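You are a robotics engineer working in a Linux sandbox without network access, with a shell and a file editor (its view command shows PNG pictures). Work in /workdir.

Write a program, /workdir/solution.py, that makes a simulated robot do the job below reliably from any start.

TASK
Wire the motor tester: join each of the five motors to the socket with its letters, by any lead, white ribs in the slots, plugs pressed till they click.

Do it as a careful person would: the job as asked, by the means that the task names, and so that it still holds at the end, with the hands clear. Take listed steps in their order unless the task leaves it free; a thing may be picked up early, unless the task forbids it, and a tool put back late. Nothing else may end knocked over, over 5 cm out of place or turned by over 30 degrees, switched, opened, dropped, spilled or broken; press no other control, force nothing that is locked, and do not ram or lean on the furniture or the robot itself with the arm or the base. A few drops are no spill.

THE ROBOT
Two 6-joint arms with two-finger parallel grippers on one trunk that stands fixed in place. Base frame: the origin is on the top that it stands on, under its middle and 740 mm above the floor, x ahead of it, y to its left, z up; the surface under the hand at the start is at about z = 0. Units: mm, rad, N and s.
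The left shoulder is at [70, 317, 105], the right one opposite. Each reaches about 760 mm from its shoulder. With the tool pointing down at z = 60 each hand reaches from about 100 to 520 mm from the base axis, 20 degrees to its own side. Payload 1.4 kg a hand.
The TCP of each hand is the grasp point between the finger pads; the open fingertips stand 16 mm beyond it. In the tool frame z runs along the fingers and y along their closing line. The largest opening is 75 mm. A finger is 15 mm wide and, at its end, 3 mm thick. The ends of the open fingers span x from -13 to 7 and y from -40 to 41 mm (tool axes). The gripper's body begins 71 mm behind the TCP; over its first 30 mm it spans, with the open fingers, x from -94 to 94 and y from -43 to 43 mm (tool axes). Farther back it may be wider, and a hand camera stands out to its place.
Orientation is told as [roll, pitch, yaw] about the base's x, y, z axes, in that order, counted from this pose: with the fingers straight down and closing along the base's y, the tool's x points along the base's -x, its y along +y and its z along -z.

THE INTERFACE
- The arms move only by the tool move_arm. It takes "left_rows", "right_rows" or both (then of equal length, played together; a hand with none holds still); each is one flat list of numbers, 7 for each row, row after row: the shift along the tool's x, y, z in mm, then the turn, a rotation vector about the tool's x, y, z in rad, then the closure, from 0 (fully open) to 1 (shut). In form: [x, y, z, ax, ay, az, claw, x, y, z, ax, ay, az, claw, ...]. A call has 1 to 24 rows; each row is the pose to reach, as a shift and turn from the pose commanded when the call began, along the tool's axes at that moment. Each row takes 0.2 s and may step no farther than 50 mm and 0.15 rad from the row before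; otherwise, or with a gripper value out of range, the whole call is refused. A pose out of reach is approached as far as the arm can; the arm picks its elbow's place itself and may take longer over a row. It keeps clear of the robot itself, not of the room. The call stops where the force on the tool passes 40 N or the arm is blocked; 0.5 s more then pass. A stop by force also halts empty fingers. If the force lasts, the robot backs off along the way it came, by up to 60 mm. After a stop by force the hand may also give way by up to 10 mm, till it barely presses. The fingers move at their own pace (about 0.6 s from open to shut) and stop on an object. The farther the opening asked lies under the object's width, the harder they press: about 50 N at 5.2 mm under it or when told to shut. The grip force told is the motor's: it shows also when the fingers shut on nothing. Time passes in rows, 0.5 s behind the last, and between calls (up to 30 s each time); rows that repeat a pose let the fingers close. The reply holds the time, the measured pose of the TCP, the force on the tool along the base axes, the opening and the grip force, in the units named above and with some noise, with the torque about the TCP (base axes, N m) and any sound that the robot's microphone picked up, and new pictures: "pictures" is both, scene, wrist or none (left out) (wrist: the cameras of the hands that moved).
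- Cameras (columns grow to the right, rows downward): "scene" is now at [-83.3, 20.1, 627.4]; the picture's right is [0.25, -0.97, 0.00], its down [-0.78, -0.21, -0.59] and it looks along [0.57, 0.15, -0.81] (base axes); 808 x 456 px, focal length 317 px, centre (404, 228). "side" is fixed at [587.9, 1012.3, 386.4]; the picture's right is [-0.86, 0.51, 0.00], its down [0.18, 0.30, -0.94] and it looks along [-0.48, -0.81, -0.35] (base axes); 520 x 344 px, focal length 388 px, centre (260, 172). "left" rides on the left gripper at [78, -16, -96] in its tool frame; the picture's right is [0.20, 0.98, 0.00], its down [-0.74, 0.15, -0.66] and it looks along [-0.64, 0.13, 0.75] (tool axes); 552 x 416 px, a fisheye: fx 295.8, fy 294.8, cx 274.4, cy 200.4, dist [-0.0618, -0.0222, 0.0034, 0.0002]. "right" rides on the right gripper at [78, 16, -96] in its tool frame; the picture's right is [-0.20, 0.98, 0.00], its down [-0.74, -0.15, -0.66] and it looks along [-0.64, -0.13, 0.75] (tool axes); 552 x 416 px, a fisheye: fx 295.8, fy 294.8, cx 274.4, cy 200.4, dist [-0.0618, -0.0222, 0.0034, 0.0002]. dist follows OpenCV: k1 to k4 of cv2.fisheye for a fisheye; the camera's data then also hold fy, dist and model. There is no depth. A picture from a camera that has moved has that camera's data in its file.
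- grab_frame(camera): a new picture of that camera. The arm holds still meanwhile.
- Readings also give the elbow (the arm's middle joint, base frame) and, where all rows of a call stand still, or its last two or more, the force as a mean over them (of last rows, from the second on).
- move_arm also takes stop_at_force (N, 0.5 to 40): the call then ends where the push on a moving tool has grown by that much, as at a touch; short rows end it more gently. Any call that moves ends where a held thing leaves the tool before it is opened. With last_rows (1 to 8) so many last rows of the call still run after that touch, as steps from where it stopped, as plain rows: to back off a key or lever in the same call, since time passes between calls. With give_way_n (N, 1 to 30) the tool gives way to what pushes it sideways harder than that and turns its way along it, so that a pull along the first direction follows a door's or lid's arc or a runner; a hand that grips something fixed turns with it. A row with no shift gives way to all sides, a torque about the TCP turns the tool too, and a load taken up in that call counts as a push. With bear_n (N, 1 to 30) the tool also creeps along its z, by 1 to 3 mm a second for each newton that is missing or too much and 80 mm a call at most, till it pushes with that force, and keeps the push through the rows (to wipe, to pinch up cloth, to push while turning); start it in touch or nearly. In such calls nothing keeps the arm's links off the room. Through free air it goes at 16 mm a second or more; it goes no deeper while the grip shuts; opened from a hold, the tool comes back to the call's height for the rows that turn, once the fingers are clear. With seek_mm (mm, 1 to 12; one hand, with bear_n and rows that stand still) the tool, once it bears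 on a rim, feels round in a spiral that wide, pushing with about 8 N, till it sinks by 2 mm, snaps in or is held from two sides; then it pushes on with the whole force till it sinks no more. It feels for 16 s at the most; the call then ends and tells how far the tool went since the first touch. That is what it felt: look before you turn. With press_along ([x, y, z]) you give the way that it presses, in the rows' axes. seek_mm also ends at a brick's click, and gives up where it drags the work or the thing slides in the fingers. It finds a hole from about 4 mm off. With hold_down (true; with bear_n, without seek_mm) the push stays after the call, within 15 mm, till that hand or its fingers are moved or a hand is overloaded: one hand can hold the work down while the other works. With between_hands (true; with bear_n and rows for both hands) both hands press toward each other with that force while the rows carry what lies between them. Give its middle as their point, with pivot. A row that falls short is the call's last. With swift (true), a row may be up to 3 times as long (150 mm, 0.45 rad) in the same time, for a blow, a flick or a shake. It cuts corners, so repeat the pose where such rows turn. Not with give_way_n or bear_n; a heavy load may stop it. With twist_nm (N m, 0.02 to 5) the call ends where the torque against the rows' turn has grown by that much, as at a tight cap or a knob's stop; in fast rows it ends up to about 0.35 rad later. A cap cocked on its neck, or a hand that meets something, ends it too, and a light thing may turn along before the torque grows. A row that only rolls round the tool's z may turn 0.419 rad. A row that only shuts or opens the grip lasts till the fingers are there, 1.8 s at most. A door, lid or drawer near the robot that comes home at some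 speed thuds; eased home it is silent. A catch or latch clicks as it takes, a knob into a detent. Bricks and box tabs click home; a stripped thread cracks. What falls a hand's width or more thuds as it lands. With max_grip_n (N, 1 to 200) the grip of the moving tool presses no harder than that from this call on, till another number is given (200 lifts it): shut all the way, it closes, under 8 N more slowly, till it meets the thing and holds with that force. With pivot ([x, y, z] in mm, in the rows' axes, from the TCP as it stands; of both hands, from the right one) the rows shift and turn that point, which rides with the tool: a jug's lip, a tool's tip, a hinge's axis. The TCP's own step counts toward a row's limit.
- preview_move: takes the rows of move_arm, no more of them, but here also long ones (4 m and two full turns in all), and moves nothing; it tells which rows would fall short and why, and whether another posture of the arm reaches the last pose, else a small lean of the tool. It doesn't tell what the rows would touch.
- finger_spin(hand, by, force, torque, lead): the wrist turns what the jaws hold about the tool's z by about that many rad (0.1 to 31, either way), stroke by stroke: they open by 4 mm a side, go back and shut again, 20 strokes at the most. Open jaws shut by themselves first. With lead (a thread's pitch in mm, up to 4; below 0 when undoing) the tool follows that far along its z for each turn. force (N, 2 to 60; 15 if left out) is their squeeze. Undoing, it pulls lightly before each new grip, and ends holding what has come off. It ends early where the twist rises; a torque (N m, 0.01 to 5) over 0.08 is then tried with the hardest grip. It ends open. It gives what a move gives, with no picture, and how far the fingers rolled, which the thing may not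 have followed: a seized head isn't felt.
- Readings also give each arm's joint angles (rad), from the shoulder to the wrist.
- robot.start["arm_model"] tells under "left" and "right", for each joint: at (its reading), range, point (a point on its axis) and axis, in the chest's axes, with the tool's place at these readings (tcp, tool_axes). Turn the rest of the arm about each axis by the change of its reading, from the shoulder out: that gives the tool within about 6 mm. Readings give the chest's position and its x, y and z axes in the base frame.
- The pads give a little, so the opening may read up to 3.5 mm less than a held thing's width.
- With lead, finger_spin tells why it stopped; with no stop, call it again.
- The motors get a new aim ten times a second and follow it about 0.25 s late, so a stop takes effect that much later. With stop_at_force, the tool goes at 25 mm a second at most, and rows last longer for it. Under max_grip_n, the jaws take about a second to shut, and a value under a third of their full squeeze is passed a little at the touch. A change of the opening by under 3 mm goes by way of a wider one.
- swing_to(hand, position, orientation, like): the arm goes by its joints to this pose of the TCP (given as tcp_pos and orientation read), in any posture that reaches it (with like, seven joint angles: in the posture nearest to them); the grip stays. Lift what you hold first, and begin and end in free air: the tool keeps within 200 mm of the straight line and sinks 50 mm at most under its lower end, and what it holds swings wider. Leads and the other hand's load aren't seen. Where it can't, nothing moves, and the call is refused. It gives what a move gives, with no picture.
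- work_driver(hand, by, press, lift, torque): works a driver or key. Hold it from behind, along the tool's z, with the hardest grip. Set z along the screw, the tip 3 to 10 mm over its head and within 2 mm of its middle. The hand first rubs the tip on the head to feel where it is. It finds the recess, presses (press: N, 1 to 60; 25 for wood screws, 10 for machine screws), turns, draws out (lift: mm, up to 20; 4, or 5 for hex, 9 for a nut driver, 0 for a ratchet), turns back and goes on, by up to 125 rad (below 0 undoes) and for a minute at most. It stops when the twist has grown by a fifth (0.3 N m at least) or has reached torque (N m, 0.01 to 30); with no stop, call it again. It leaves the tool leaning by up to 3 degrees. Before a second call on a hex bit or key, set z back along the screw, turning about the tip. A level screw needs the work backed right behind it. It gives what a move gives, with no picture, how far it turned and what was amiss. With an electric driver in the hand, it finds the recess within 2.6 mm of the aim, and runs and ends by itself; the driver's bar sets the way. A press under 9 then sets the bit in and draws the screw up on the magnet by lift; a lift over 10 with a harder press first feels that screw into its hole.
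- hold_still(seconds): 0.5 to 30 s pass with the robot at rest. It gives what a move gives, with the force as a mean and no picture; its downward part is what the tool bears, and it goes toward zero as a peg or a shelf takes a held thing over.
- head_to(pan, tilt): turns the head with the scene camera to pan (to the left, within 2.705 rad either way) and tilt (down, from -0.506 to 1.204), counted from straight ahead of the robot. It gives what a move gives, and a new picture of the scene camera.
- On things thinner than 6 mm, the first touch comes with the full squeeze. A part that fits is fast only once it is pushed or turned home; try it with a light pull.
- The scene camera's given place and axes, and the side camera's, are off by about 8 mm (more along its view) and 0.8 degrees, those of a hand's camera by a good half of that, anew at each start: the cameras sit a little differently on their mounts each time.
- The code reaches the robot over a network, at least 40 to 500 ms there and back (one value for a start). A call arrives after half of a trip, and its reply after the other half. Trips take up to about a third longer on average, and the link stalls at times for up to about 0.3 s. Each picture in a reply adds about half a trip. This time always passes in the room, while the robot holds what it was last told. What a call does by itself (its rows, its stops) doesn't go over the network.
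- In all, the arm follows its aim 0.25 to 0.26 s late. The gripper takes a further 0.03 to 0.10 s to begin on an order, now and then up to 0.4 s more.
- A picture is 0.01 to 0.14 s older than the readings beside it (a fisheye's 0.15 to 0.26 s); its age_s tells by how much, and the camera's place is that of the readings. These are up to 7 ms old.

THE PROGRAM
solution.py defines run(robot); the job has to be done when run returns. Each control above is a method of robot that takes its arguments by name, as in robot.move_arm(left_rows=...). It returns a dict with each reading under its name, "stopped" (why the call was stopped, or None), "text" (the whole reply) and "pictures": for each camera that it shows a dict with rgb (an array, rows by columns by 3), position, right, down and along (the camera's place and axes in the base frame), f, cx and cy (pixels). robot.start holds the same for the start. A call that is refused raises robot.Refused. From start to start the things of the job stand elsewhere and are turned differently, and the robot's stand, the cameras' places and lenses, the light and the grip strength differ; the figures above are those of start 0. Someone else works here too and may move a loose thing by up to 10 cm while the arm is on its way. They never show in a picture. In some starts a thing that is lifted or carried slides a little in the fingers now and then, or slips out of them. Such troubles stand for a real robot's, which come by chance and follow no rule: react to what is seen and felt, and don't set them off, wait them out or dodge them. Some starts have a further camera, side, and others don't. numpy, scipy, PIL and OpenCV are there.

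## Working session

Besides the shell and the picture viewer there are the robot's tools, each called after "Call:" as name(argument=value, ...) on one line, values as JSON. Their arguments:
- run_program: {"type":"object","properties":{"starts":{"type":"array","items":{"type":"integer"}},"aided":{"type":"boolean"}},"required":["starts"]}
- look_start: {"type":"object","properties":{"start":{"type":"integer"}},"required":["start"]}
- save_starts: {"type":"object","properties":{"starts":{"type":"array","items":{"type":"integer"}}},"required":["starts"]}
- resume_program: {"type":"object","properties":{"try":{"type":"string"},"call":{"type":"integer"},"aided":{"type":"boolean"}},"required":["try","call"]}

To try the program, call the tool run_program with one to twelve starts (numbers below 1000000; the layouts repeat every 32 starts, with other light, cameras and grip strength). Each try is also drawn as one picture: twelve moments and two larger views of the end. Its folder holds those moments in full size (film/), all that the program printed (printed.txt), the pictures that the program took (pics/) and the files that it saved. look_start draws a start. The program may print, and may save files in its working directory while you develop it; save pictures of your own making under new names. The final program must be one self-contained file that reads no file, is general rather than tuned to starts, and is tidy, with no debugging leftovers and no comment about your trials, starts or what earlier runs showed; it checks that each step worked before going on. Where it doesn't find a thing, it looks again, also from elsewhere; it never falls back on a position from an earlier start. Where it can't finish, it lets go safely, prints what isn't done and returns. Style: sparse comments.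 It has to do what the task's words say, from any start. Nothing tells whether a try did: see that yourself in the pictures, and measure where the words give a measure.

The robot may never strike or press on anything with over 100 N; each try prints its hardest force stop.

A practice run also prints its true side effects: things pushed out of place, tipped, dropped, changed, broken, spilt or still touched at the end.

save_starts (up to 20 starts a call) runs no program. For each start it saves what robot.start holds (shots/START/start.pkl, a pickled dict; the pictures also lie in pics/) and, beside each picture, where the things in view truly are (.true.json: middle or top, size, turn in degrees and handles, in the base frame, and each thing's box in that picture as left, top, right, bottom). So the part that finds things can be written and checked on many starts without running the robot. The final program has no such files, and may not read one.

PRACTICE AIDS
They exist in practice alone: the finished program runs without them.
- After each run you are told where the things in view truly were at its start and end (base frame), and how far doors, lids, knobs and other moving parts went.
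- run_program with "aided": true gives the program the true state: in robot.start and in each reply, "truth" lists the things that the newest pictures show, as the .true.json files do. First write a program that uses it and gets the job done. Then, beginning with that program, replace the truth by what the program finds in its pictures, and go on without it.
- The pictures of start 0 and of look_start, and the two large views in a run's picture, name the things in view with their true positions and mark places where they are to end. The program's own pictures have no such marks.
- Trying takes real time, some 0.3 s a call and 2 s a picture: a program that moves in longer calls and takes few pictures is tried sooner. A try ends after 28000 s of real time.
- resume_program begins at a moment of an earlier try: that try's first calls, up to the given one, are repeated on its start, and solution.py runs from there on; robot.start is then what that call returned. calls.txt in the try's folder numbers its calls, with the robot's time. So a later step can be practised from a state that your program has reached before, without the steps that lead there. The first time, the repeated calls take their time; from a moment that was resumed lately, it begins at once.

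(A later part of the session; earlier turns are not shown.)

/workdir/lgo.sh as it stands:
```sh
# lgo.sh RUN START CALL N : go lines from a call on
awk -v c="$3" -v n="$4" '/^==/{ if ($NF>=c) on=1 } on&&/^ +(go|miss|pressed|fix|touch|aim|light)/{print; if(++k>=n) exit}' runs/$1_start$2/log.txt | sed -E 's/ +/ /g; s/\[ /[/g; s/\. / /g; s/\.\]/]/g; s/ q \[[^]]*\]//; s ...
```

Call:
run_program(starts=[0,1,14,21,2,3,10,22], aided=true)

```text
start 0: the program ran to its end; ended at 401 s after 143 calls; force stops 0; side effects: none; picture: runs/029_start0/film.png
truly, at the start (base frame, mm): red-plugged lead middle [182.0, 601.0, 3.0]; red lead plug middle [186.0, 494.0, 6.0], turned 14.0 degrees; red lead plug middle [229.0, 504.0, 6.0], turned 14.0 degrees; blue-plugged lead middle [299.0, 609.0, 3.0]; blue lead plug middle [278.0, 503.0, 6.0], turned 0.0 degrees; blue lead plug middle [322.0, 503.0, 6.0], turned 0.0 degrees; green-plugged lead middle [399.0, 597.0, 3.0]; green lead plug middle [386.0, 489.0, 6.0], turned 5.0 degrees; green lead plug middle [430.0, 493.0, 6.0], turned 5.0 degrees; yellow-plugged lead middle [126.0, 26.0, 3.0]; yellow lead plug middle [103.0, 132.0, 6.0], turned -179.0 degrees; yellow lead plug middle [147.0, 132.0, 6.0], turned -179.0 degrees; orange-plugged lead middle [343.0, -84.0, 3.0]; orange lead plug middle [336.0, 24.0, 6.0], turned 172.0 degrees; orange lead plug middle [380.0, 18.0, 6.0], turned 172.0 degrees; ring gear middle [290.0, -265.0, 14.0], turned -90.0 degrees
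truly, at the end (base frame, mm): red-plugged lead middle [182.0, 601.0, 3.0]; red lead plug middle [186.0, 494.0, 6.0], turned 14.0 degrees; red lead plug middle [229.0, 504.0, 6.0], turned 14.0 degrees; blue-plugged lead middle [398.0, 412.0, 44.0]; blue lead plug middle [303.0, 490.0, 10.0], turned -128.0 degrees; blue lead plug middle [352.0, 410.0, 69.0], turned -89.0 degrees; green-plugged lead middle [399.0, 597.0, 3.0]; green lead plug middle [386.0, 489.0, 6.0], turned 5.0 degrees; green lead plug middle [430.0, 493.0, 6.0], turned 5.0 degrees; yellow-plugged lead middle [126.0, 26.0, 3.0]; yellow lead plug middle [103.0, 132.0, 6.0], turned -179.0 degrees; yellow lead plug middle [147.0, 132.0, 6.0], turned -179.0 degrees; orange-plugged lead middle [343.0, -84.0, 3.0]; orange lead plug middle [336.0, 24.0, 6.0], turned 172.0 degrees; orange lead plug middle [380.0, 18.0, 6.0], turned 172.0 degrees; ring gear middle [290.0, -265.0, 14.0], turned -90.0 degrees
blue
seated 1 t 399.6

start 1: the program ran to its end; ended at 397 s after 130 calls; force stops 0; side effects: none; picture: runs/029_start1/film.png
truly, at the start (base frame, mm): red-plugged lead middle [229.0, 604.0, 3.0]; red lead plug middle [185.0, 516.0, 6.0], turned -32.0 degrees; red lead plug middle [223.0, 493.0, 6.0], turned -32.0 degrees; blue-plugged lead middle [281.0, 654.0, 3.0]; blue lead plug middle [251.0, 550.0, 6.0], turned -5.0 degrees; blue lead plug middle [294.0, 546.0, 6.0], turned -5.0 degrees; green-plugged lead middle [385.0, 628.0, 3.0]; green lead plug middle [360.0, 523.0, 6.0], turned -2.0 degrees; green lead plug middle [404.0, 522.0, 6.0], turned -2.0 degrees; yellow-plugged lead middle [135.0, 48.0, 3.0]; yellow lead plug middle [85.0, 144.0, 6.0], turned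 -164.0 degrees; yellow lead plug middle [127.0, 156.0, 6.0], turned -164.0 degrees; orange-plugged lead middle [297.0, -102.0, 3.0]; orange lead plug middle [317.0, 5.0, 6.0], turned 158.0 degrees; orange lead plug middle [358.0, -12.0, 6.0], turned 158.0 degrees; ring gear middle [290.0, -265.0, 14.0], turned -90.0 degrees
truly, at the end (base frame, mm): red-plugged lead middle [229.0, 604.0, 3.0]; red lead plug middle [185.0, 516.0, 6.0], turned -32.0 degrees; red lead plug middle [223.0, 493.0, 6.0], turned -31.0 degrees; blue-plugged lead middle [397.0, 419.0, 41.0]; blue lead plug middle [293.0, 482.0, 9.0], turned -112.0 degrees; blue lead plug middle [352.0, 410.0, 69.0], turned -90.0 degrees; green-plugged lead middle [385.0, 628.0, 3.0]; green lead plug middle [360.0, 523.0, 6.0], turned -2.0 degrees; green lead plug middle [404.0, 522.0, 6.0], turned -2.0 degrees; yellow-plugged lead middle [135.0, 48.0, 3.0]; yellow lead plug middle [85.0, 144.0, 6.0], turned -164.0 degrees; yellow lead plug middle [127.0, 156.0, 6.0], turned -164.0 degrees; orange-plugged lead middle [297.0, -102.0, 3.0]; orange lead plug middle [317.0, 5.0, 6.0], turned 158.0 degrees; orange lead plug middle [358.0, -12.0, 6.0], turned 158.0 degrees; ring gear middle [290.0, -265.0, 14.0], turned -90.0 degrees
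blue
seated 1 t 394.4

start 14: the program ran to its end; ended at 324 s after 126 calls; force stops 0; side effects: none; picture: runs/029_start14/film.png
truly, at the start (base frame, mm): red-plugged lead middle [111.0, 543.0, 3.0]; red lead plug middle [41.0, 461.0, 6.0], turned -28.0 degrees; red lead plug middle [80.0, 440.0, 6.0], turned -28.0 degrees; blue-plugged lead middle [256.0, 550.0, 4.0]; blue lead plug middle [219.0, 445.0, 6.0], turned -11.0 degrees; blue lead plug middle [249.0, 450.0, 6.0], turned -18.0 degrees; green-plugged lead middle [314.0, 546.0, 4.0]; green lead plug middle [306.0, 442.0, 6.0], turned 9.0 degrees; green lead plug middle [348.0, 441.0, 6.0], turned 9.0 degrees; yellow-plugged lead middle [143.0, -159.0, 3.0]; yellow lead plug middle [122.0, -53.0, 6.0], turned 180.0 degrees; yellow lead plug middle [166.0, -53.0, 6.0], turned 180.0 degrees; orange-plugged lead middle [388.0, -98.0, 3.0]; orange lead plug middle [325.0, -11.0, 6.0], turned -156.0 degrees; orange lead plug middle [365.0, 7.0, 6.0], turned -156.0 degrees; ring gear middle [240.0, -315.0, 14.0], turned -90.0 degrees
truly, at the end (base frame, mm): red-plugged lead middle [111.0, 543.0, 3.0]; red lead plug middle [41.0, 461.0, 6.0], turned -28.0 degrees; red lead plug middle [80.0, 440.0, 6.0], turned -28.0 degrees; blue-plugged lead middle [356.0, 376.0, 43.0]; blue lead plug middle [261.0, 442.0, 9.0], turned 172.0 degrees; blue lead plug middle [302.0, 360.0, 69.0], turned -90.0 degrees; green-plugged lead middle [252.0, 465.0, 4.0]; green lead plug middle [340.0, 414.0, 6.0], turned -129.0 degrees; green lead plug middle [354.0, 439.0, 8.0], turned -98.0 degrees; yellow-plugged lead middle [143.0, -159.0, 3.0]; yellow lead plug middle [122.0, -53.0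, 6.0], turned 180.0 degrees; yellow lead plug middle [166.0, -53.0, 6.0], turned 180.0 degrees; orange-plugged lead middle [388.0, -98.0, 3.0]; orange lead plug middle [325.0, -11.0, 6.0], turned -156.0 degrees; orange lead plug middle [365.0, 7.0, 6.0], turned -156.0 degrees; ring gear middle [240.0, -315.0, 14.0], turned -90.0 degrees
blue
seated 1 t 322.4

start 21: the program ran to its end; ended at 444 s after 145 calls; force stops 0; side effects: none; picture: runs/029_start21/film.png
truly, at the start (base frame, mm): red-plugged lead middle [107.0, 604.0, 3.0]; red lead plug middle [134.0, 499.0, 6.0], turned 26.0 degrees; red lead plug middle [173.0, 518.0, 6.0], turned 26.0 degrees; blue-plugged lead middle [231.0, 643.0, 3.0]; blue lead plug middle [211.0, 537.0, 6.0], turned 1.0 degrees; blue lead plug middle [255.0, 537.0, 6.0], turned 1.0 degrees; green-plugged lead middle [470.0, 605.0, 3.0]; green lead plug middle [454.0, 498.0, 6.0], turned 3.0 degrees; green lead plug middle [498.0, 501.0, 6.0], turned 3.0 degrees; yellow-plugged lead middle [100.0, 11.0, 3.0]; yellow lead plug middle [64.0, 113.0, 6.0], turned -172.0 degrees; yellow lead plug middle [108.0, 119.0, 6.0], turned -172.0 degrees; orange-plugged lead middle [209.0, -64.0, 3.0]; orange lead plug middle [174.0, 39.0, 6.0], turned -173.0 degrees; orange lead plug middle [218.0, 44.0, 6.0], turned -173.0 degrees; ring gear middle [290.0, -265.0, 14.0], turned -90.0 degrees
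truly, at the end (base frame, mm): red-plugged lead middle [107.0, 604.0, 3.0]; red lead plug middle [134.0, 499.0, 6.0], turned 26.0 degrees; red lead plug middle [173.0, 518.0, 6.0], turned 26.0 degrees; blue-plugged lead middle [392.0, 417.0, 44.0]; blue lead plug middle [287.0, 489.0, 8.0], turned 157.0 degrees; blue lead plug middle [352.0, 410.0, 69.0], turned -90.0 degrees; green-plugged lead middle [470.0, 605.0, 3.0]; green lead plug middle [454.0, 498.0, 6.0], turned 3.0 degrees; green lead plug middle [498.0, 501.0, 6.0], turned 3.0 degrees; yellow-plugged lead middle [100.0, 11.0, 3.0]; yellow lead plug middle [64.0, 113.0, 6.0], turned -172.0 degrees; yellow lead plug middle [108.0, 119.0, 6.0], turned -172.0 degrees; orange-plugged lead middle [209.0, -64.0, 3.0]; orange lead plug middle [174.0, 39.0, 6.0], turned -173.0 degrees; orange lead plug middle [218.0, 44.0, 6.0], turned -173.0 degrees; ring gear middle [290.0, -265.0, 14.0], turned -90.0 degrees
blue
seated 1 t 441.1

start 2: the program ran to its end; ended at 321 s after 118 calls; force stops 0; side effects: none; picture: runs/029_start2/film.png
truly, at the start (base frame, mm): red-plugged lead middle [256.0, 494.0, 3.0]; red lead plug middle [187.0, 412.0, 6.0], turned -29.0 degrees; red lead plug middle [225.0, 391.0, 6.0], turned -29.0 degrees; blue-plugged lead middle [337.0, 539.0, 3.0]; blue lead plug middle [275.0, 450.0, 6.0], turned -28.0 degrees; blue lead plug middle [315.0, 434.0, 6.0], turned -22.0 degrees; green-plugged lead middle [497.0, 502.0, 3.0]; green lead plug middle [438.0, 411.0, 6.0], turned -22.0 degrees; green lead plug middle [478.0, 395.0, 6.0], turned -22.0 degrees; yellow-plugged lead middle [188.0, -124.0, 3.0]; yellow lead plug middle [122.0, -38.0, 6.0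], turned -154.0 degrees; yellow lead plug middle [161.0, -19.0, 6.0], turned -154.0 degrees; orange-plugged lead middle [340.0, -168.0, 3.0]; orange lead plug middle [276.0, -81.0, 6.0], turned -155.0 degrees; orange lead plug middle [316.0, -62.0, 6.0], turned -155.0 degrees; ring gear middle [290.0, -365.0, 14.0], turned -90.0 degrees
truly, at the end (base frame, mm): red-plugged lead middle [256.0, 494.0, 3.0]; red lead plug middle [187.0, 412.0, 6.0], turned -29.0 degrees; red lead plug middle [225.0, 391.0, 6.0], turned -29.0 degrees; blue-plugged lead middle [337.0, 539.0, 3.0]; blue lead plug middle [275.0, 450.0, 6.0], turned -28.0 degrees; blue lead plug middle [315.0, 434.0, 6.0], turned -22.0 degrees; green-plugged lead middle [497.0, 502.0, 3.0]; green lead plug middle [438.0, 411.0, 6.0], turned -22.0 degrees; green lead plug middle [478.0, 395.0, 6.0], turned -22.0 degrees; yellow-plugged lead middle [188.0, -124.0, 3.0]; yellow lead plug middle [122.0, -38.0, 6.0], turned -154.0 degrees; yellow lead plug middle [161.0, -19.0, 6.0], turned -154.0 degrees; orange-plugged lead middle [399.0, 22.0, 43.0]; orange lead plug middle [292.0, -33.0, 10.0], turned -72.0 degrees; orange lead plug middle [352.0, 30.0, 69.0], turned -90.0 degrees; ring gear middle [290.0, -365.0, 14.0], turned -90.0 degrees
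orange
seated 1 t 319.7

start 3: the program ran to its end; ended at 412 s after 151 calls; force stops 0; side effects: none; picture: runs/029_start3/film.png
truly, at the start (base frame, mm): red-plugged lead middle [138.0, 647.0, 3.0]; red lead plug middle [126.0, 540.0, 6.0], turned 6.0 degrees; red lead plug middle [170.0, 544.0, 6.0], turned 6.0 degrees; blue-plugged lead middle [167.0, 588.0, 12.0]; blue lead plug middle [127.0, 489.0, 6.0], turned -4.0 degrees; blue lead plug middle [171.0, 486.0, 6.0], turned -4.0 degrees; green-plugged lead middle [309.0, 613.0, 3.0]; green lead plug middle [339.0, 509.0, 6.0], turned 28.0 degrees; green lead plug middle [378.0, 529.0, 6.0], turned 28.0 degrees; yellow-plugged lead middle [68.0, -59.0, 3.0]; yellow lead plug middle [62.0, 49.0, 6.0], turned 172.0 degrees; yellow lead plug middle [105.0, 43.0, 6.0], turned 172.0 degrees; orange-plugged lead middle [386.0, -90.0, 3.0]; orange lead plug middle [317.0, -7.0, 6.0], turned -152.0 degrees; orange lead plug middle [356.0, 14.0, 6.0], turned -152.0 degrees; wiring chart middle [542.0, 284.0, 133.0], turned -94.0 degrees
truly, at the end (base frame, mm): red-plugged lead middle [138.0, 647.0, 3.0]; red lead plug middle [126.0, 540.0, 6.0], turned 6.0 degrees; red lead plug middle [170.0, 544.0, 6.0], turned 6.0 degrees; blue-plugged lead middle [167.0, 588.0, 12.0]; blue lead plug middle [127.0, 489.0, 6.0], turned -4.0 degrees; blue lead plug middle [171.0, 486.0, 6.0], turned -4.0 degrees; green-plugged lead middle [309.0, 613.0, 3.0]; green lead plug middle [339.0, 509.0, 6.0], turned 28.0 degrees; green lead plug middle [378.0, 529.0, 6.0], turned 28.0 degrees; yellow-plugged lead middle [68.0, -59.0, 3.0]; yellow lead plug middle [62.0, 49.0, 6.0], turned 172.0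 degrees; yellow lead plug middle [105.0, 43.0, 6.0], turned 172.0 degrees; orange-plugged lead middle [342.0, 114.0, 43.0]; orange lead plug middle [243.0, 29.0, 8.0], turned 30.0 degrees; orange lead plug middle [302.0, 130.0, 69.0], turned -90.0 degrees; ring gear middle [240.0, -265.0, 14.0], turned -90.0 degrees
orange
seated 1 t 409.8

start 10: the program ran to its end; ended at 462 s after 151 calls; force stops 0; side effects: none; picture: runs/029_start10/film.png
truly, at the start (base frame, mm): red-plugged lead middle [107.0, 504.0, 3.0]; red lead plug middle [106.0, 396.0, 6.0], turned 11.0 degrees; red lead plug middle [149.0, 404.0, 6.0], turned 11.0 degrees; blue-plugged lead middle [233.0, 548.0, 3.0]; blue lead plug middle [266.0, 445.0, 6.0], turned 29.0 degrees; blue lead plug middle [304.0, 467.0, 6.0], turned 29.0 degrees; green-plugged lead middle [399.0, 550.0, 3.0]; green lead plug middle [362.0, 448.0, 6.0], turned -8.0 degrees; green lead plug middle [406.0, 442.0, 6.0], turned -8.0 degrees; yellow-plugged lead middle [72.0, -66.0, 3.0]; yellow lead plug middle [85.0, 42.0, 6.0], turned 161.0 degrees; yellow lead plug middle [126.0, 28.0, 6.0], turned 161.0 degrees; orange-plugged lead middle [184.0, -118.0, 3.0]; orange lead plug middle [169.0, -11.0, 6.0], turned 176.0 degrees; orange lead plug middle [213.0, -14.0, 6.0], turned 176.0 degrees; ring gear middle [290.0, -315.0, 14.0], turned -90.0 degrees
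truly, at the end (base frame, mm): red-plugged lead middle [107.0, 504.0, 3.0]; red lead plug middle [106.0, 396.0, 6.0], turned 11.0 degrees; red lead plug middle [149.0, 404.0, 6.0], turned 11.0 degrees; blue-plugged lead middle [233.0, 548.0, 3.0]; blue lead plug middle [266.0, 445.0, 6.0], turned 29.0 degrees; blue lead plug middle [304.0, 467.0, 6.0], turned 29.0 degrees; green-plugged lead middle [399.0, 550.0, 3.0]; green lead plug middle [362.0, 448.0, 6.0], turned -8.0 degrees; green lead plug middle [406.0, 442.0, 6.0], turned -8.0 degrees; yellow-plugged lead middle [72.0, -66.0, 3.0]; yellow lead plug middle [85.0, 42.0, 6.0], turned 161.0 degrees; yellow lead plug middle [126.0, 28.0, 6.0], turned 161.0 degrees; orange-plugged lead middle [400.0, 76.0, 46.0]; orange lead plug middle [301.0, 9.0, 8.0], turned 18.0 degrees; orange lead plug middle [352.0, 80.0, 69.0], turned -90.0 degrees; ring gear middle [290.0, -315.0, 14.0], turned -90.0 degrees
orange
seated 1 t 459.8

start 22: the program ran to its end; ended at 377 s after 121 calls; force stops 0; side effects: none; picture: runs/029_start22/film.png
truly, at the start (base frame, mm): red-plugged lead middle [37.0, 526.0, 3.0]; red lead plug middle [81.0, 427.0, 6.0], turned 36.0 degrees; red lead plug middle [116.0, 452.0, 6.0], turned 36.0 degrees; blue-plugged lead middle [270.0, 604.0, 3.0]; blue lead plug middle [263.0, 497.0, 6.0], turned 8.0 degrees; blue lead plug middle [307.0, 503.0, 6.0], turned 8.0 degrees; green-plugged lead middle [475.0, 603.0, 3.0]; green lead plug middle [457.0, 496.0, 6.0], turned 2.0 degrees; green lead plug middle [501.0, 498.0, 6.0], turned 2.0 degrees; yellow-plugged lead middle [161.0, -61.0, 3.0]; yellow lead plug middle [166.0, 47.0, 6.0], turned 165.0 degrees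; yellow lead plug middle [208.0, 36.0, 6.0], turned 165.0 degrees; orange-plugged lead middle [295.0, -95.0, 3.0]; orange lead plug middle [292.0, 13.0, 6.0], turned 170.0 degrees; orange lead plug middle [335.0, 6.0, 6.0], turned 170.0 degrees; ring gear middle [290.0, -265.0, 14.0], turned -90.0 degrees
truly, at the end (base frame, mm): red-plugged lead middle [37.0, 526.0, 3.0]; red lead plug middle [81.0, 427.0, 6.0], turned 36.0 degrees; red lead plug middle [116.0, 452.0, 6.0], turned 36.0 degrees; blue-plugged lead middle [270.0, 604.0, 3.0]; blue lead plug middle [263.0, 497.0, 6.0], turned 8.0 degrees; blue lead plug middle [307.0, 503.0, 6.0], turned 8.0 degrees; green-plugged lead middle [475.0, 603.0, 3.0]; green lead plug middle [457.0, 496.0, 6.0], turned 2.0 degrees; green lead plug middle [501.0, 498.0, 6.0], turned 2.0 degrees; yellow-plugged lead middle [161.0, -61.0, 3.0]; yellow lead plug middle [166.0, 47.0, 6.0], turned 165.0 degrees; yellow lead plug middle [208.0, 36.0, 6.0], turned 165.0 degrees; orange-plugged lead middle [401.0, 124.0, 43.0]; orange lead plug middle [301.0, 56.0, 10.0], turned -64.0 degrees; orange lead plug middle [352.0, 130.0, 69.0], turned -91.0 degrees; ring gear middle [290.0, -265.0, 14.0], turned -90.0 degrees
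orange
seated 1 t 374.3
```

```bash
cd /workdir; for s in 0 1 14 21 2 3 10 22; do grep -h -E "^  (land|!!)" runs/029_start$s/log.txt | sed -E "s/ +/ /g; s/\[ /[/g; s/^/$s/; s/np.float64//g" | cut -c1-130; done | sort -k3,3n -s; cat > t40.py <<'E'
import re,glob,sys,numpy as np
np.set_printoptions(suppress=True,precision=1)
def vec(s): return np.array(s.split(),float)
rows=[]
for f in sorted(glob.glob(f'runs/{sys.argv[1]}_start*/log.txt')):
    st=f.split('start')[1].split('/')[0]; cur=None
    for l in open(f):
        w=l.split()
        if not w: continue
        B=re.findall(r'\[([^\]]*)\]',l)
        if w[0]=='held': roll=int(l.split(']')[1].split()[1])
        if w[0]=='felt': cur=dict(st=st,roll=roll,ex=float(w[1]),lag=vec(B[0]),nose=vec(B[1]),miss=[])
        if w[0]=='miss' and cur: cur['miss'].append(vec(B[0]))
        if w[0]=='light' and cur: cur['light']=float(w[1])
        if w[0]=='pressed' and cur: cur['ok']=w[1]=='True'; cur['end']=vec(B[0]); rows.append(cur); cur=None
print(len(rows),'ok',sum(r['ok'] for r in rows))
for odd in (0,1):
    R=[r for r in rows if r['roll']%2==odd]
    if R: print('odd',odd,len(R),'excess',np.round([np.mean([r['ex'] for r in R]),np.std([r['ex'] for r in R])],1),'lagz',np.percentile([r['lag'][2] for r in R],[0,10,50,90,100]),'nose sd',np.std([r['nose'] for r in R],0),'creeps',np.bincount([len(r['miss']) for r in R]),'light',np.percentile([r['light'] for r in R if r['ok']] or [0],[0,10,50,90,100]))
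for r in rows:
    if not r['ok']: print(r['st'],'r',r['roll'],'ex',r['ex'],'lag',r['lag'],'nose',r['nose'],'miss',*r['miss'],'light',r['light'],'end',r['end'])
E
python3 t40.py 029
```

```text
0 land 0 1 [-4.2 197.1 12.3] nose [-0.9 0.3 0.2] rib [0.4 0.8 0.4] 1 None
1 land 0 1 [4.5 212.8 11.2] nose [-0.9 0.5 0.2] rib [0.5 0.6 0.6] 1 ((8.57), -100, 3, False)
1 land 0 1 [-3.4 211.4 7.1] nose [-0.9 0.4 -0. ] rib [0.2 0.4 0.9] 1 ((1.91), 90, 0, True)
14 land 0 1 [14. 218.4 9.1] nose [-1. -0. -0.2] rib [-0. 1. 0.] 1 ((0.77), 65, 1, True)
14 land 0 1 [13.3 222.7 9.1] nose [-1. 0.1 -0.2] rib [0.1 1. -0. ] 1 ((0.7), 65, 1, True)
21 land 0 1 [-1.2 220.9 10.6] nose [-0.9 0.4 -0.2] rib [0.5 0.8 -0.4] 3 ((1.22), 75, 1, True)
21 land 0 1 [-9.4 220. 8.4] nose [-0.9 0.5 0. ] rib [0.4 0.9 0.2] 2 ((6.18), -90, 3, False)
2 !! something is in the way of the hand
2 land 0 -1 [10.8 -203.2 9.7] nose [-1. -0.2 -0.1] rib [0.2 -0.9 0.3] 1 ((6.74), -90, 1, False)
3 land 0 -1 [5.8 -216.2 8. ] nose [-0.9 -0.4 -0. ] rib [0.4 -0.9 0. ] 3 ((3.32), 100, 3, True)
10 land 0 -1 [-6.8 -203. 8. ] nose [-1. -0.3 -0. ] rib [0.3 -1. 0. ] 3 ((6.54), -85, 1, False)
22 !! stopped in row 9 (left hand): the held thing left the tool; the commanded pose is now the measured one
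22 land 0 -1 [-1.8 -211.9 11.8] nose [-0.9 -0.4 0.2] rib [0.5 -0.7 0.5] 1 ((7.38), -110, 1, False)
22 land 0 -1 [4.2 -213.9 9.6] nose [-0.9 -0.4 -0. ] rib [0.3 -0.8 0.5] 1 ((6.94), -95, 1, False)
0 land 1 1 [-3.5 220.3 9.8] nose [-0.9 0.5 -0. ] rib [0.4 0.9 0.1] 3 ((6.0), -85, 3, False)
0 land 1 1 [-15. 211.8 10.5] nose [-0.9 0.4 0.1] rib [0.4 0.6 0.7] 1 None
1 land 1 1 [-7.6 216.3 10. ] nose [-0.9 0.4 0.1] rib [0.3 0.3 0.9] 1 ((1.76), 100, 0, True)
14 land 1 1 [4. 215.7 8.9] nose [-0.9 0.5 -0.1] rib [0.3 0.7 0.6] 1 ((7.44), -95, 3, False)
21 land 1 1 [-15.2 224.5 9.5] nose [-0.9 0.5 -0.1] rib [0.5 0.9 -0.1] 3 ((2.35), 100, 1, True)
2 land 1 -1 [-13.8 -211.3 11.7] nose [-0.9 -0.4 0.2] rib [0.4 -0.8 0.5] 1 ((7.27), -105, 1, False)
2 land 1 -1 [-6.3 -203.8 11.5] nose [-0.9 -0.4 0.1] rib [0.4 -0.8 0.4] 1 ((6.89), -100, 1, False)
3 land 1 -1 [-13.3 -218.1 8.1] nose [-0.9 -0.4 -0. ] rib [0.4 -0.9 0. ] 3 ((6.38), -75, 1, False)
10 land 1 -1 [6.8 -211. 7.6] nose [-0.9 -0.3 -0. ] rib [0.3 -0.9 0. ] 3 ((3.68), 95, 3, True)
10 land 1 -1 [-22.9 -204.9 7.7] nose [-1. -0.3 -0. ] rib [-0. 0.2 -1. ] 3 ((2.33), 95, 2, True)
22 land 1 -1 [-6. -210.9 11.3] nose [-0.9 -0.4 0.2] rib [0.4 -0.6 0.7] 1 ((7.79), -105, 1, False)
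0 land 2 1 [15.2 223. 9.9] nose [-0.8 0.6 -0. ] rib [0.4 0.6 -0.7] 3 ((8.19), -95, 0, False)
0 land 2 1 [5.5 222.1 11.2] nose [-0.8 0.6 0.2] rib [0.6 0.8 0.3] 1 ((6.24), -80, 3, False)
1 land 2 1 [14.2 222. 11.6] nose [-0.8 0.6 0.2] rib [0.6 0.6 0.6] 1 ((7.7), -105, 3, False)
14 land 2 1 [33.8 219.7 10.6] nose [-1. -0.1 -0.2] rib [-0.1 1. 0.1] 1 ((0.92), 65, 1, True)
21 land 2 1 [4.4 222.7 6. ] nose [-0.8 0.5 0. ] rib [0.5 0.8 0. ] 3 ((5.69), -85, 3, False)
2 land 2 -1 [15.7 -206.2 9.9] nose [-0.9 -0.3 0. ] rib [0.3 -0.9 0.3] 3 ((6.82), -95, 1, False)
3 land 2 -1 [27.3 -218. 7.9] nose [-0.9 -0.4 -0. ] rib [0.4 -0.9 0. ] 3 ((2.8), 100, 3, True)
3 land 2 -1 [10. -218.5 7.7] nose [-0.9 -0.5 -0. ] rib [0.5 -0.9 0.1] 3 ((3.6), 100, 3, True)
10 land 2 -1 [12.9 -207.2 7.8] nose [-0.9 -0.4 0. ] rib [0.4 -0.9 0. ] 3 ((6.58), -95, 1, False)
10 land 2 -1 [4.2 -210.6 7.1] nose [-0.9 -0.4 -0. ] rib [0.4 -0.9 0. ] 3 ((3.4), 100, 3, True)
22 land 2 -1 [21.2 -217.3 10. ] nose [-0.9 -0.5 0. ] rib [0.5 -0.8 0.3] 3 ((6.82), -95, 1, False)
0 land 3 1 [5.7 246.2 8.5] nose [-0.8 0.7 -0. ] rib [-0.2 -0.3 -1. ] 3 ((5.21), -80, 0, False)
1 land 3 1 [6.3 237.4 11.1] nose [-0.8 0.5 0.1] rib [0.5 0.6 0.7] 1 ((8.55), -105, 3, False)
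1 land 3 1 [2.1 232.6 9.4] nose [-0.9 0.5 0.1] rib [0.3 0.3 0.9] 1 ((1.46), 95, 0, True)
14 land 3 1 [-16.7 226.1 10. ] nose [-0.9 -0.4 -0.2] rib [-0.5 0.9 0.2] 1 ((0.4), 65, 1, True)
14 land 3 1 [21. 223.6 12.4] nose [-0.8 0.6 0.2] rib [0.6 0.6 0.5] 1 ((7.58), -105, 3, False)
21 land 3 1 [12.4 245. 8.6] nose [-0.8 0.6 -0. ] rib [-0.2 -0.3 -1. ] 3 ((5.21), -80, 0, False)
21 land 3 1 [-9. 238.4 9.8] nose [-0.8 0.6 0.1] rib [0.6 0.8 0.3] 1 ((5.97), -75, 3, False)
2 land 3 -1 [12.5 -218.7 9.4] nose [-0.9 -0.4 -0. ] rib [0.4 -0.8 0.4] 1 ((6.82), -95, 1, False)
3 land 3 -1 [17.2 -236.5 7.8] nose [-0.8 -0.6 -0. ] rib [0.6 -0.8 0. ] 3 ((2.4), 100, 3, True)
3 land 3 -1 [-3.3 -240.9 7.7] nose [-0.8 -0.5 -0. ] rib [0.5 -0.8 0. ] 3 ((2.4), 100, 3, True)
10 land 3 -1 [-0.4 -223. 8. ] nose [-0.9 -0.5 0. ] rib [0.5 -0.9 0. ] 3 ((3.43), 100, 3, True)
22 land 3 -1 [9. -233.1 11.3] nose [-0.8 -0.6 0.1] rib [0.5 -0.5 0.7] 1 ((7.9), -100, 1, False)
46 ok 46
odd 0 46 excess [-0.5  0.7] lagz [2.4 3.8 4.8 5.7 6.5] nose sd [1.2 1.  0. ] creeps [ 0 11 13  7 15] light [2.7 3.  3.7 4.2 5.1]
```

```bash
cd /workdir; for s in 0 2 3 5 8 10 14 17; do grep -h -E "^  land" runs/027_start$s/log.txt | sed -E "s/ +/ /g; s/\[ /[/g; s/^/$s/; s/\. / /g; s/\.\]/]/g" | cut -c1-130; done | sort -k3,3n -s; grep -h -E "^  (throw|plug )" runs/028_start*/log.txt | grep -A1 throw | grep -v '^--' | sed -E "s/ +/ /g; s/\[ /[/g; s/<.*//" | paste - - | sed -E 's/throw (\[[^]]*\]) \[[^]]*\]/\1/; s/\] [0-9.]+ \[.*/]/' | sort | cut -c1-110
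```

```text
0 land 0 <[35 180 14] y-154 t90> <[55 137 85] y-90 t1> 63.0
2 land 0 <[56 222 8] y-149 t90> <[55 137 80] y-90 t2> 59.1
3 land 0 <[2 -229 8] y16 t90> <[58 -141 85] y-90 t1> 61.3
5 land 0 <[103 -161 15] y-11 t80> <[58 -141 83] y-90 t2> 83.2
8 land 0 <[11 -220 8] y109 t90> <[57 -140 87] y-90 t2> 59.0
14 land 0 <[4 -238 8] y-45 t90> <[55 -140 83] y-91 t2> 61.8
17 land 0 <[39 180 14] y-120 t90> <[56 140 86] y-90 t1> 64.4
0 land 1 <[7 194 8] y-131 t90> <[55 141 85] y-89 t1> 69.6
2 land 1 <[31 228 8] y-146 t90> <[55 140 83] y-89 t2> 66.0
3 land 1 <[14 -208 8] y-44 t90> <[54 -144 83] y-90 t1> 67.5
5 land 1 <[42 -218 8] y-24 t90> <[54 -144 82] y-90 t2> 90.1
8 land 1 <[7 -206 8] y-48 t90> <[57 -145 83] y-91 t1> 65.4
14 land 1 <[19 -202 8] y-47 t90> <[53 -143 86] y-91 t2> 68.5
17 land 1 <[7 195 8] y-133 t90> <[52 140 84] y-89 t2> 70.9
0 land 2 <[-44 199 8] y-177 t90> <[56 142 85] y-89 t1> 76.8
2 land 2 <[-45 199 10] y-100 t89> <[54 140 82] y-89 t3> 73.4
3 land 2 <[-32 -210 8] y13 t88> <[54 -143 84] y-90 t4> 74.8
5 land 2 <[34 -215 14] y43 t54> <[55 -142 84] y-90 t2> 97.6
8 land 2 <[-39 -205 8] y7 t88> <[55 -144 83] y-91 t1> 72.5
14 land 2 <[-26 -200 8] y4 t89> <[55 -143 83] y-91 t2> 75.9
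17 land 2 <[-44 198 8] y-177 t90> <[54 143 83] y-89 t1> 78.5
 [-105. -225. 8.]	 plug [-60.8 -214.1 8.2] nose [-0.9 -0.3 -0. ] rib [0.3 -0.9 0. ]
 [-105. 205. 8.]	 plug [-94.8 207.1 7.6] nose [-1. -0.2 0. ] rib [-0.1 0.4 0.9]
 [-105. 225. 8.]	 plug [-12.1 198.4 8.7] nose [-0.3 -0.9 0.1] rib [0.9 -0.3 -0. ]
 [-105. 225. 8.]	 plug [-51.1 217.3 9.7] nose [-0.9 0.4 0.1] rib [0.4 0.9 -0.1]
 [-105. 225. 8.]	 plug [-74.6 216.1 9.7] nose [-0.9 0.4 0.1] rib [-0.4 -0.9 0.1]
 [-55. -225. 8.]	 plug [-36.5 -196.7 10.7] nose [-1. -0.2 0.1] rib [0.3 -0.9 0.4]
 [-55. 205. 8.]	 plug [-19.8 207.7 12.5] nose [-0.9 0.4 0.3] rib [-0.4 -0.9 0.2]
 [-55. 205. 8.]	 plug [-31.3 191.8 10.8] nose [-1. 0.2 0.1] rib [0.2 0.4 0.9]
 [-55. 205. 8.]	 plug [-48.9 204.8 11.9] nose [-0.9 0.3 0.2] rib [0.4 0.8 0.4]
 [-55. 205. 8.]	 plug [-8.4 195.1 17.7] nose [-0.4 -0.3 -0.9] rib [0.9 -0.1 -0.3]
 [-55. 205. 8.]	 plug [28.3 183.2 10.8] nose [-1. 0.3 0.1] rib [0.3 0.7 0.7]
 [-55. 225. 8.]	 plug [-18.8 212.1 11.4] nose [-0.9 0.4 0.2] rib [0.4 0.9 -0.1]
 [-55. 225. 8.]	 plug [-21.2 210.4 11.7] nose [-0.9 0.4 0.2] rib [-0.4 -0.9 0.1]
 [-55. 225. 8.]	 plug [-38.8 212. 9.4] nose [-0.9 0.4 0.1] rib [0.4 0.9 0. ]
 [-55. 225. 8.]	 plug [-40.7 193.1 12.3] nose [-0.9 0.3 0.2] rib [0.3 0.9 0.1]
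 [-55. 225. 8.]	 plug [-70.9 220.3 7.5] nose [-0.5 -0.8 0.1] rib [-0. 0.1 1. ]
 [-55. 225. 8.]	 plug [-8.6 222.9 13.1] nose [-0.8 0.5 0.3] rib [0.4 0.8 -0.3]
 [-80. -205. 8.]	 plug [-30.5 -208.6 9.9] nose [-0.9 -0.3 0.1] rib [-0.3 1. 0. ]
 [-80. -205. 8.]	 plug [-31.7 225.4 6.4] nose [0.5 -0.8 -0.1] rib [0.1 -0.1 1. ]
 [-80. -205. 8.]	 plug [-76.9 215.8 7.2] nose [-0.1 -1. 0.1] rib [0. 0.1 1. ]
 [-80. -205. 8.]	 plug [-96.1 -213. 8.4] nose [-1. -0.2 0. ] rib [0.2 -1. 0.1]
 [-80. -205. 8.]	 plug [10.7 -185.1 17.4] nose [0.2 -0.3 -0.9] rib [-0.8 -0.6 -0. ]
 [-80. -205. 8.]	 plug [53.6 -275.7 8.3] nose [1. 0.3 -0. ] rib [-0.3 0.9 -0.2]
 [-80. -225. 8.]	 plug [-1.2 -229. 10.4] nose [-0.9 -0.4 0.2] rib [0.4 -0.9 0.1]
 [-80. -225. 8.]	 plug [-18.9 -216.5 9.5] nose [-0.9 -0.3 0.1] rib [-0.3 0.9 0. ]
 [-80. -225. 8.]	 plug [-26.4 -224.3 10.9] nose [-0.9 -0.4 0.1] rib [0.4 -0.9 -0.2]
 [-80. -225. 8.]	 plug [-27.1 -220.1 10.2] nose [-0.9 -0.4 0.1] rib [-0.4 0.9 0.1]
 [-80. -225. 8.]	 plug [-33.1 -216.3 9.7] nose [-1. -0.3 0.1] rib [0.3 -0.9 0.1]
 [-80. -225. 8.]	 plug [-44.8 -192.7 9.6] nose [-1. -0.2 0.1] rib [0.2 -1. -0. ]
 [-80. -225. 8.]	 plug [-58.6 -200.4 8.7] nose [0.1 -1. -0.1] rib [1. 0.1 -0. ]
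 [-80. -225. 8.]	 plug [-6. -204.7 11.5] nose [-1. -0.2 0.2] rib [-0.2 1. -0.1]
 [-80. -225. 8.]	 plug [-70.2 -222.7 9. ] nose [0.4 -0.9 -0.2] rib [0.2 0.3 -0.9]
 [-80. -225. 8.]	 plug [75.1 8.6 69.5] nose [0.5 -0.3 -0.8] rib [0.8 0.4 0.4]
 [-80. 205. 8.]	 plug [-28.7 231.7 10.8] nose [-0.9 0.2 0.3] rib [-0.2 0.1 -1. ]
 [-80. 205. 8.]	 plug [-32.6 211. 11.1] nose [-0.9 0.4 0.2] rib [0.4 0.9 0.2]
 [-80. 205. 8.]	 plug [-34.5 192.5 10.8] nose [-1. 0.2 0.2] rib [0.2 0.3 0.9]
 [-80. 205. 8.]	 plug [-43.4 193.7 13. ] nose [-0.9 0.3 0.3] rib [-0.3 -0.9 0.2]
 [-80. 205. 8.]	 plug [-44.2 197.9 12.3] nose [-0.9 0.3 0.2] rib [0.3 0.9 -0.2]
 [-80. 205. 8.]	 plug [-44.8 201.5 10.6] nose [-0.9 0.3 0.2] rib [0.3 0.9 0. ]
 [-80. 205. 8.]	 plug [-45.7 192.2 12.9] nose [-0.9 0.3 0.3] rib [0.2 0.9 -0.3]
 [-80. 205. 8.]	 plug [-55.4 174.9 15.4] nose [-1. -0.2 -0.1] rib [-0.2 0.5 0.8]
 [-80. 225. 8.]	 plug [-0. 214.1 13.3] nose [-0.8 0.4 0.3] rib [-0.4 -0.9 0.3]
 [-80. 225. 8.]	 plug [-2.1 222.7 13.5] nose [-0.8 0.5 0.3] rib [-0.5 -0.8 0.3]
 [-80. 225. 8.]	 plug [-20.4 218.1 11.4] nose [-0.9 0.4 0.2] rib [0.4 0.8 0.5]
 [-80. 225. 8.]	 plug [-22.9 219.7 13.6] nose [-0.8 0.5 0.3] rib [-0.4 -0.9 0.3]
 [-80. 225. 8.]	 plug [-24.2 223.2 12.8] nose [-0.9 0.4 0.3] rib [0.3 0.9 -0.3]
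 [-80. 225. 8.]	 plug [-24.4 222.8 10. ] nose [-0.9 0.4 0.1] rib [0.4 0.9 0.1]
 [-80. 225. 8.]	 plug [-24.6 221.3 10.1] nose [-0.9 0.4 0.1] rib [0.4 0.9 0.1]
 [-80. 225. 8.]	 plug [-25.2 218.8 13.7] nose [-0.8 0.5 0.3] rib [-0.4 -0.9 0.3]
 [-80. 225. 8.]	 plug [-29.6 222.7 13.1] nose [-0.8 0.5 0.3] rib [-0.5 -0.9 0.2]
 [-80. 225. 8.]	 plug [-35.5 226.8 13. ] nose [-0.8 0.5 0.3] rib [0.4 0.9 -0.3]
 [-80. 225. 8.]	 plug [-36.6 219.1 12.8] nose [-0.8 0.5 0.3] rib [0.4 0.9 -0.3]
 [-80. 225. 8.]	 plug [-42.4 234.3 12.5] nose [-0.8 0.6 0.2] rib [0.5 0.8 -0.2]
 [-80. 225. 8.]	 plug [-47.4 244.7 12.3] nose [-0.8 0.5 0.2] rib [0.5 0.8 -0.2]
 [-80. 225. 8.]	 plug [-49.1 205.1 11.5] nose [-0.9 0.3 0.2] rib [0.3 0.9 0.4]
 [-80. 225. 8.]	 plug [-62. 232.6 13.5] nose [-0.8 0.5 0.3] rib [-0.4 -0.9 0.3]
 [-80. 225. 8.]	 plug [-64.9 328.7 11.1] nose [0.5 0.8 -0.3] rib [-0.8 0.6 0.1]
 [-80. 225. 8.]	 plug [-69.5 218.4 12.5] nose [-0.9 0.5 0.2] rib [-0.4 -0.9 0.3]
 [-80. 225. 8.]	 plug [-9.2 219.7 13.3] nose [-0.8 0.5 0.3] rib [0.4 0.9 -0.3]
```

```bash
cd /workdir; ls runs/029_start1/pics | grep -E "scene|side" | tail -4; ls runs/029_start1/film; python3 - <<'E'
import cv2,glob,numpy as np
ims=[]
for s in (1,21,3,22):
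    f=sorted(glob.glob(f'/workdir/runs/029_start{s}/pics/*_left.png'))[-1]; ims.append(cv2.imread(f))
    f=sorted(glob.glob(f'/workdir/runs/029_start{s}/pics/*_side.png'))
    if len(f)>1 and s<22: ims.append(cv2.resize(cv2.imread(f[-1]),(552,416)))
ims=ims[:6]
while len(ims)<6: ims.append(ims[0]*0)
cv2.imwrite('/workdir/v/a.png',np.vstack([np.hstack(ims[:3]),np.hstack(ims[3:])]))
E
```

```text
165_scene.json
165_scene.png
166_side.json
166_side.png
00_0s.png
01_25s.png
02_50s.png
03_77s.png
04_103s.png
05_128s.png
06_166s.png
07_197s.png
08_251s.png
09_298s.png
10_373s.png
11_397s.png
```

View /workdir/v/a.png

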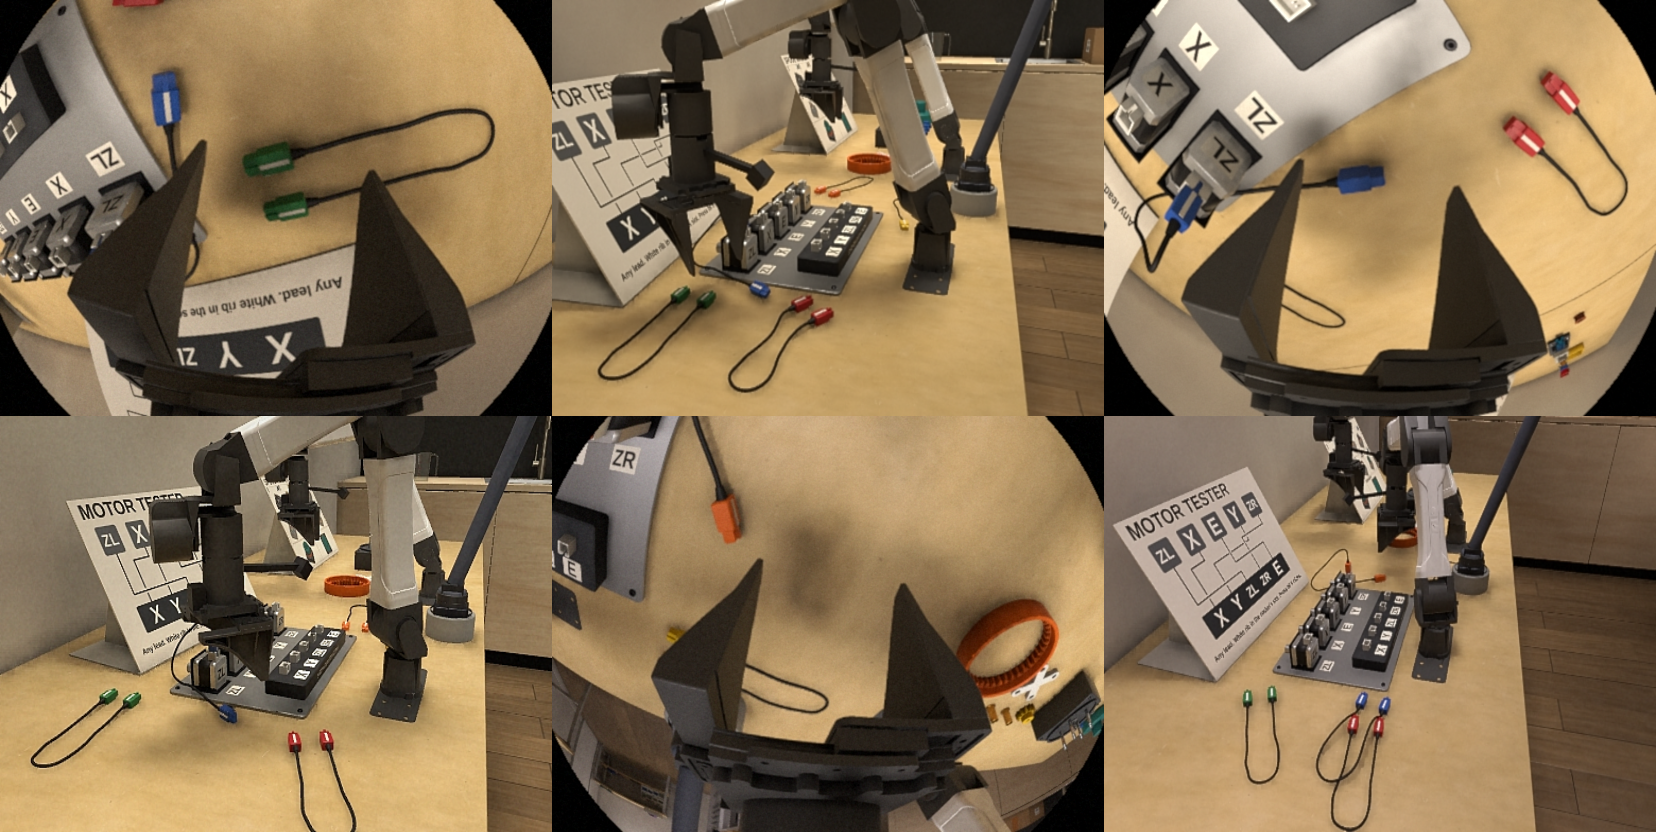

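```bash
cd /workdir; for s in 0 10 21; do grep -h -E "^ +(creep|miss|felt|light)" runs/029_start$s/log.txt | sed -E 's/<[^>]*>//g; s/ +/ /g; s/\[ /[/g' | awk '/felt/{printf "\n%s %s",$1,$2;next} /creep/{sub(/ creep lag/,""); printf "\n   %s",$0;next} {printf " %s",$0}' | sed -n 2,17p; done | cut -c1-130
```

```text
felt -0.9
    [3.1 12.5 4. -2.4 5.7 6.2] err [-0.3 -0.3 -0.3]  miss [-0.1 -1.1 2.6]
    [5.3 8.8 9.3 -5.3 9.8 4.3] err [0.5 0.1 0. ]  miss [0.9 0.2 3.2]
    [2.6 8.6 10.2 -5.9 7.9 4.3] err [0.2 -0.5 0.2]  miss [0. -0.4 3. ]  light 4.6 [4.7, 0.4, 7.0]
felt 0.1
    [6.9 8.7 15.1 -9.4 11.1 11.1] err [1. 0.8 4.5]  miss [1.1 -0.1 7.2]
    [4.2 13.3 4. -3.3 10.9 10.6] err [-1.1 -1.2 -1.3]  miss [-0.5 -1. 2.1]
    [7. 10. 3.6 -2.9 10.5 10.1] err [-0.4 0.8 -1.1]  miss [-0.5 0.7 1.9]
    [3.3 10.4 9.5 -7.6 9.7 10. ] err [0.6 -0.9 1.6]  miss [0.5 -0.8 4.4]  light 3.6 [2.7, 0.2, 4.5]
felt -0.1
    [0.5 9.3 8.2 -6.1 5.7 4.5] err [0.3 -0.4 2. ]  miss [0.7 -0.8 4.9]
    [4.3 8.8 5.3 -2.9 7.8 9.9] err [-0.3 1. -1. ]  miss [-0.4 1.5 2.2]
    [5.6 6.4 9.9 -4.4 10.8 7.2] err [0.7 0. 0.3]  miss [0.8 -0.3 3.2]
    [6.5 7.2 2.6 -0.5 7.3 7. ] err [-1.2 0.5 -1.4]  miss [-1.4 0.8 1.3]  light 2.9 [1.2, 1.1, 3.6]
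felt 0.1
    [3.8 7.7 9.4 -4. 5.8 9.4] err [0.6 0.4 2.5]  miss [1.1 1.1 6.2]
felt 0.4
    [4.9 -7.9 -1.2 0.7 4.5 1.9] err [2.9 -0.4 -0.6]  miss [3.8 0.7 2. ]
    [8.8 -13.6 6.2 -3.4 9.9 7.1] err [0.9 0.2 -0. ]  miss [0.3 -0.5 2.6]  light 2.9 [5.2, -1.7, 2.4]
felt 0.6
    [7.1 11.1 5.7 -5.4 12.4 8.8] err [-0.7 -1.4 -0.4]  miss [-0.6 -1.4 2.6]
    [8.8 16.3 0.6 -3.9 7.2 8.6] err [0.1 1.7 0.5]  miss [0.5 1.9 3.7]
    [7.4 14.4 -4.1 0.4 6. 6. ] err [-0.3 -0.3 -1.8]  miss [-1. -0.5 0.3]
    [4.6 11.8 6.8 -7.6 6.7 3.9] err [-0.3 -1.3 1.8]  miss [-0.5 -1.1 4.9]  light 5.1 [4.3, -1.7, 6.5]
felt -1.4
    [4.1 7.2 9.5 -8.5 6.9 8.1] err [0.6 -1. -1.5]  miss [1.2 -0.4 1.8]
    [4.7 9.5 -1.3 -1.7 4. 5.1] err [-0.4 1.1 -1.9]  miss [-0.8 1.8 1.2]
    [5.2 16.1 -3.6 -1. 6.8 3.2] err [-0.6 -0. 1.7]  miss [-0.1 -0.8 4.9]
    [4. 10.3 0.8 -0.3 6.9 9.1] err [0.7 -0.8 -1. ]  miss [0.7 -0.9 1.8]  light 3.6 [3.9, -1.1, 5.5]
felt 0.6
    [4.8 14.6 -1.9 2.1 8.1 9.3] err [-0.2 1.2 -1.5]  miss [1.2 2.1 2.2]
    [4.6 10.6 8.4 -6.2 7.8 4.2] err [0.3 -0.5 1.2]  miss [0.1 -0.8 4. ]  light 3.9 [2.6, -0.1, 6.3]
felt -3.4
    [6.4 9. 8.4 -6.8 8.5 8.1] err [-2.6 0.2 -3.6]  miss [-3.7 -0.2 -0.3]
    [6.1 14.3 -7. 2.2 8. 11.3] err [-1.6 -0.4 -1.9]  miss [-1.6 -0.6 1. ]
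    [2.7 8.6 5.2 -6.6 6.6 5.7] err [1.1 -0.8 1.2]  miss [0.4 -1. 3.9]
    [3.8 8.8 10.1 -9. 5.1 6.6] err [0.3 0.8 1.2]  miss [0. 1.1 4.4]  light 4.4 [3.3, 2.3, 6.3]
felt -0.8
    [3. 9.7 4.2 -2.2 6.7 9.5] err [-0. 0.5 -0.1]  miss [-0. -0. 2.8]  light 3.5 [2.9, 1.5, 4.4]
felt -0.5
    [3. 6.5 6.9 -5.5 5.2 4.4] err [1.1 0.2 0.7]  miss [1.3 0. 4. ]
    [3.3 12.5 4.4 -5. 7.5 5.3] err [-0.5 -0.4 1.2]  miss [-0.5 -0.3 3.8]  light 3.7 [1.7, 0.4, 5.0]
felt -0.2
    [2.5 13. 3.4 -2.3 8.5 5.8] err [-0.9 -0.2 1.9]  miss [-0.7 -0.6 4.8]
    [2.1 11.2 1. -0.9 9.8 5.7] err [-0.2 -0.4 -1.1]  miss [-0. 0.1 2.2]  light 3.0 [1.8, 0.9, 4.3]
felt 0.3
    [3.6 10. 8.8 -8. 3.8 9.3] err [0.1 -0.1 0.5]  miss [-0.1 -0.7 3.2]  light 3.6 [2.5, 1.0, 6.0]
felt -0.5
```

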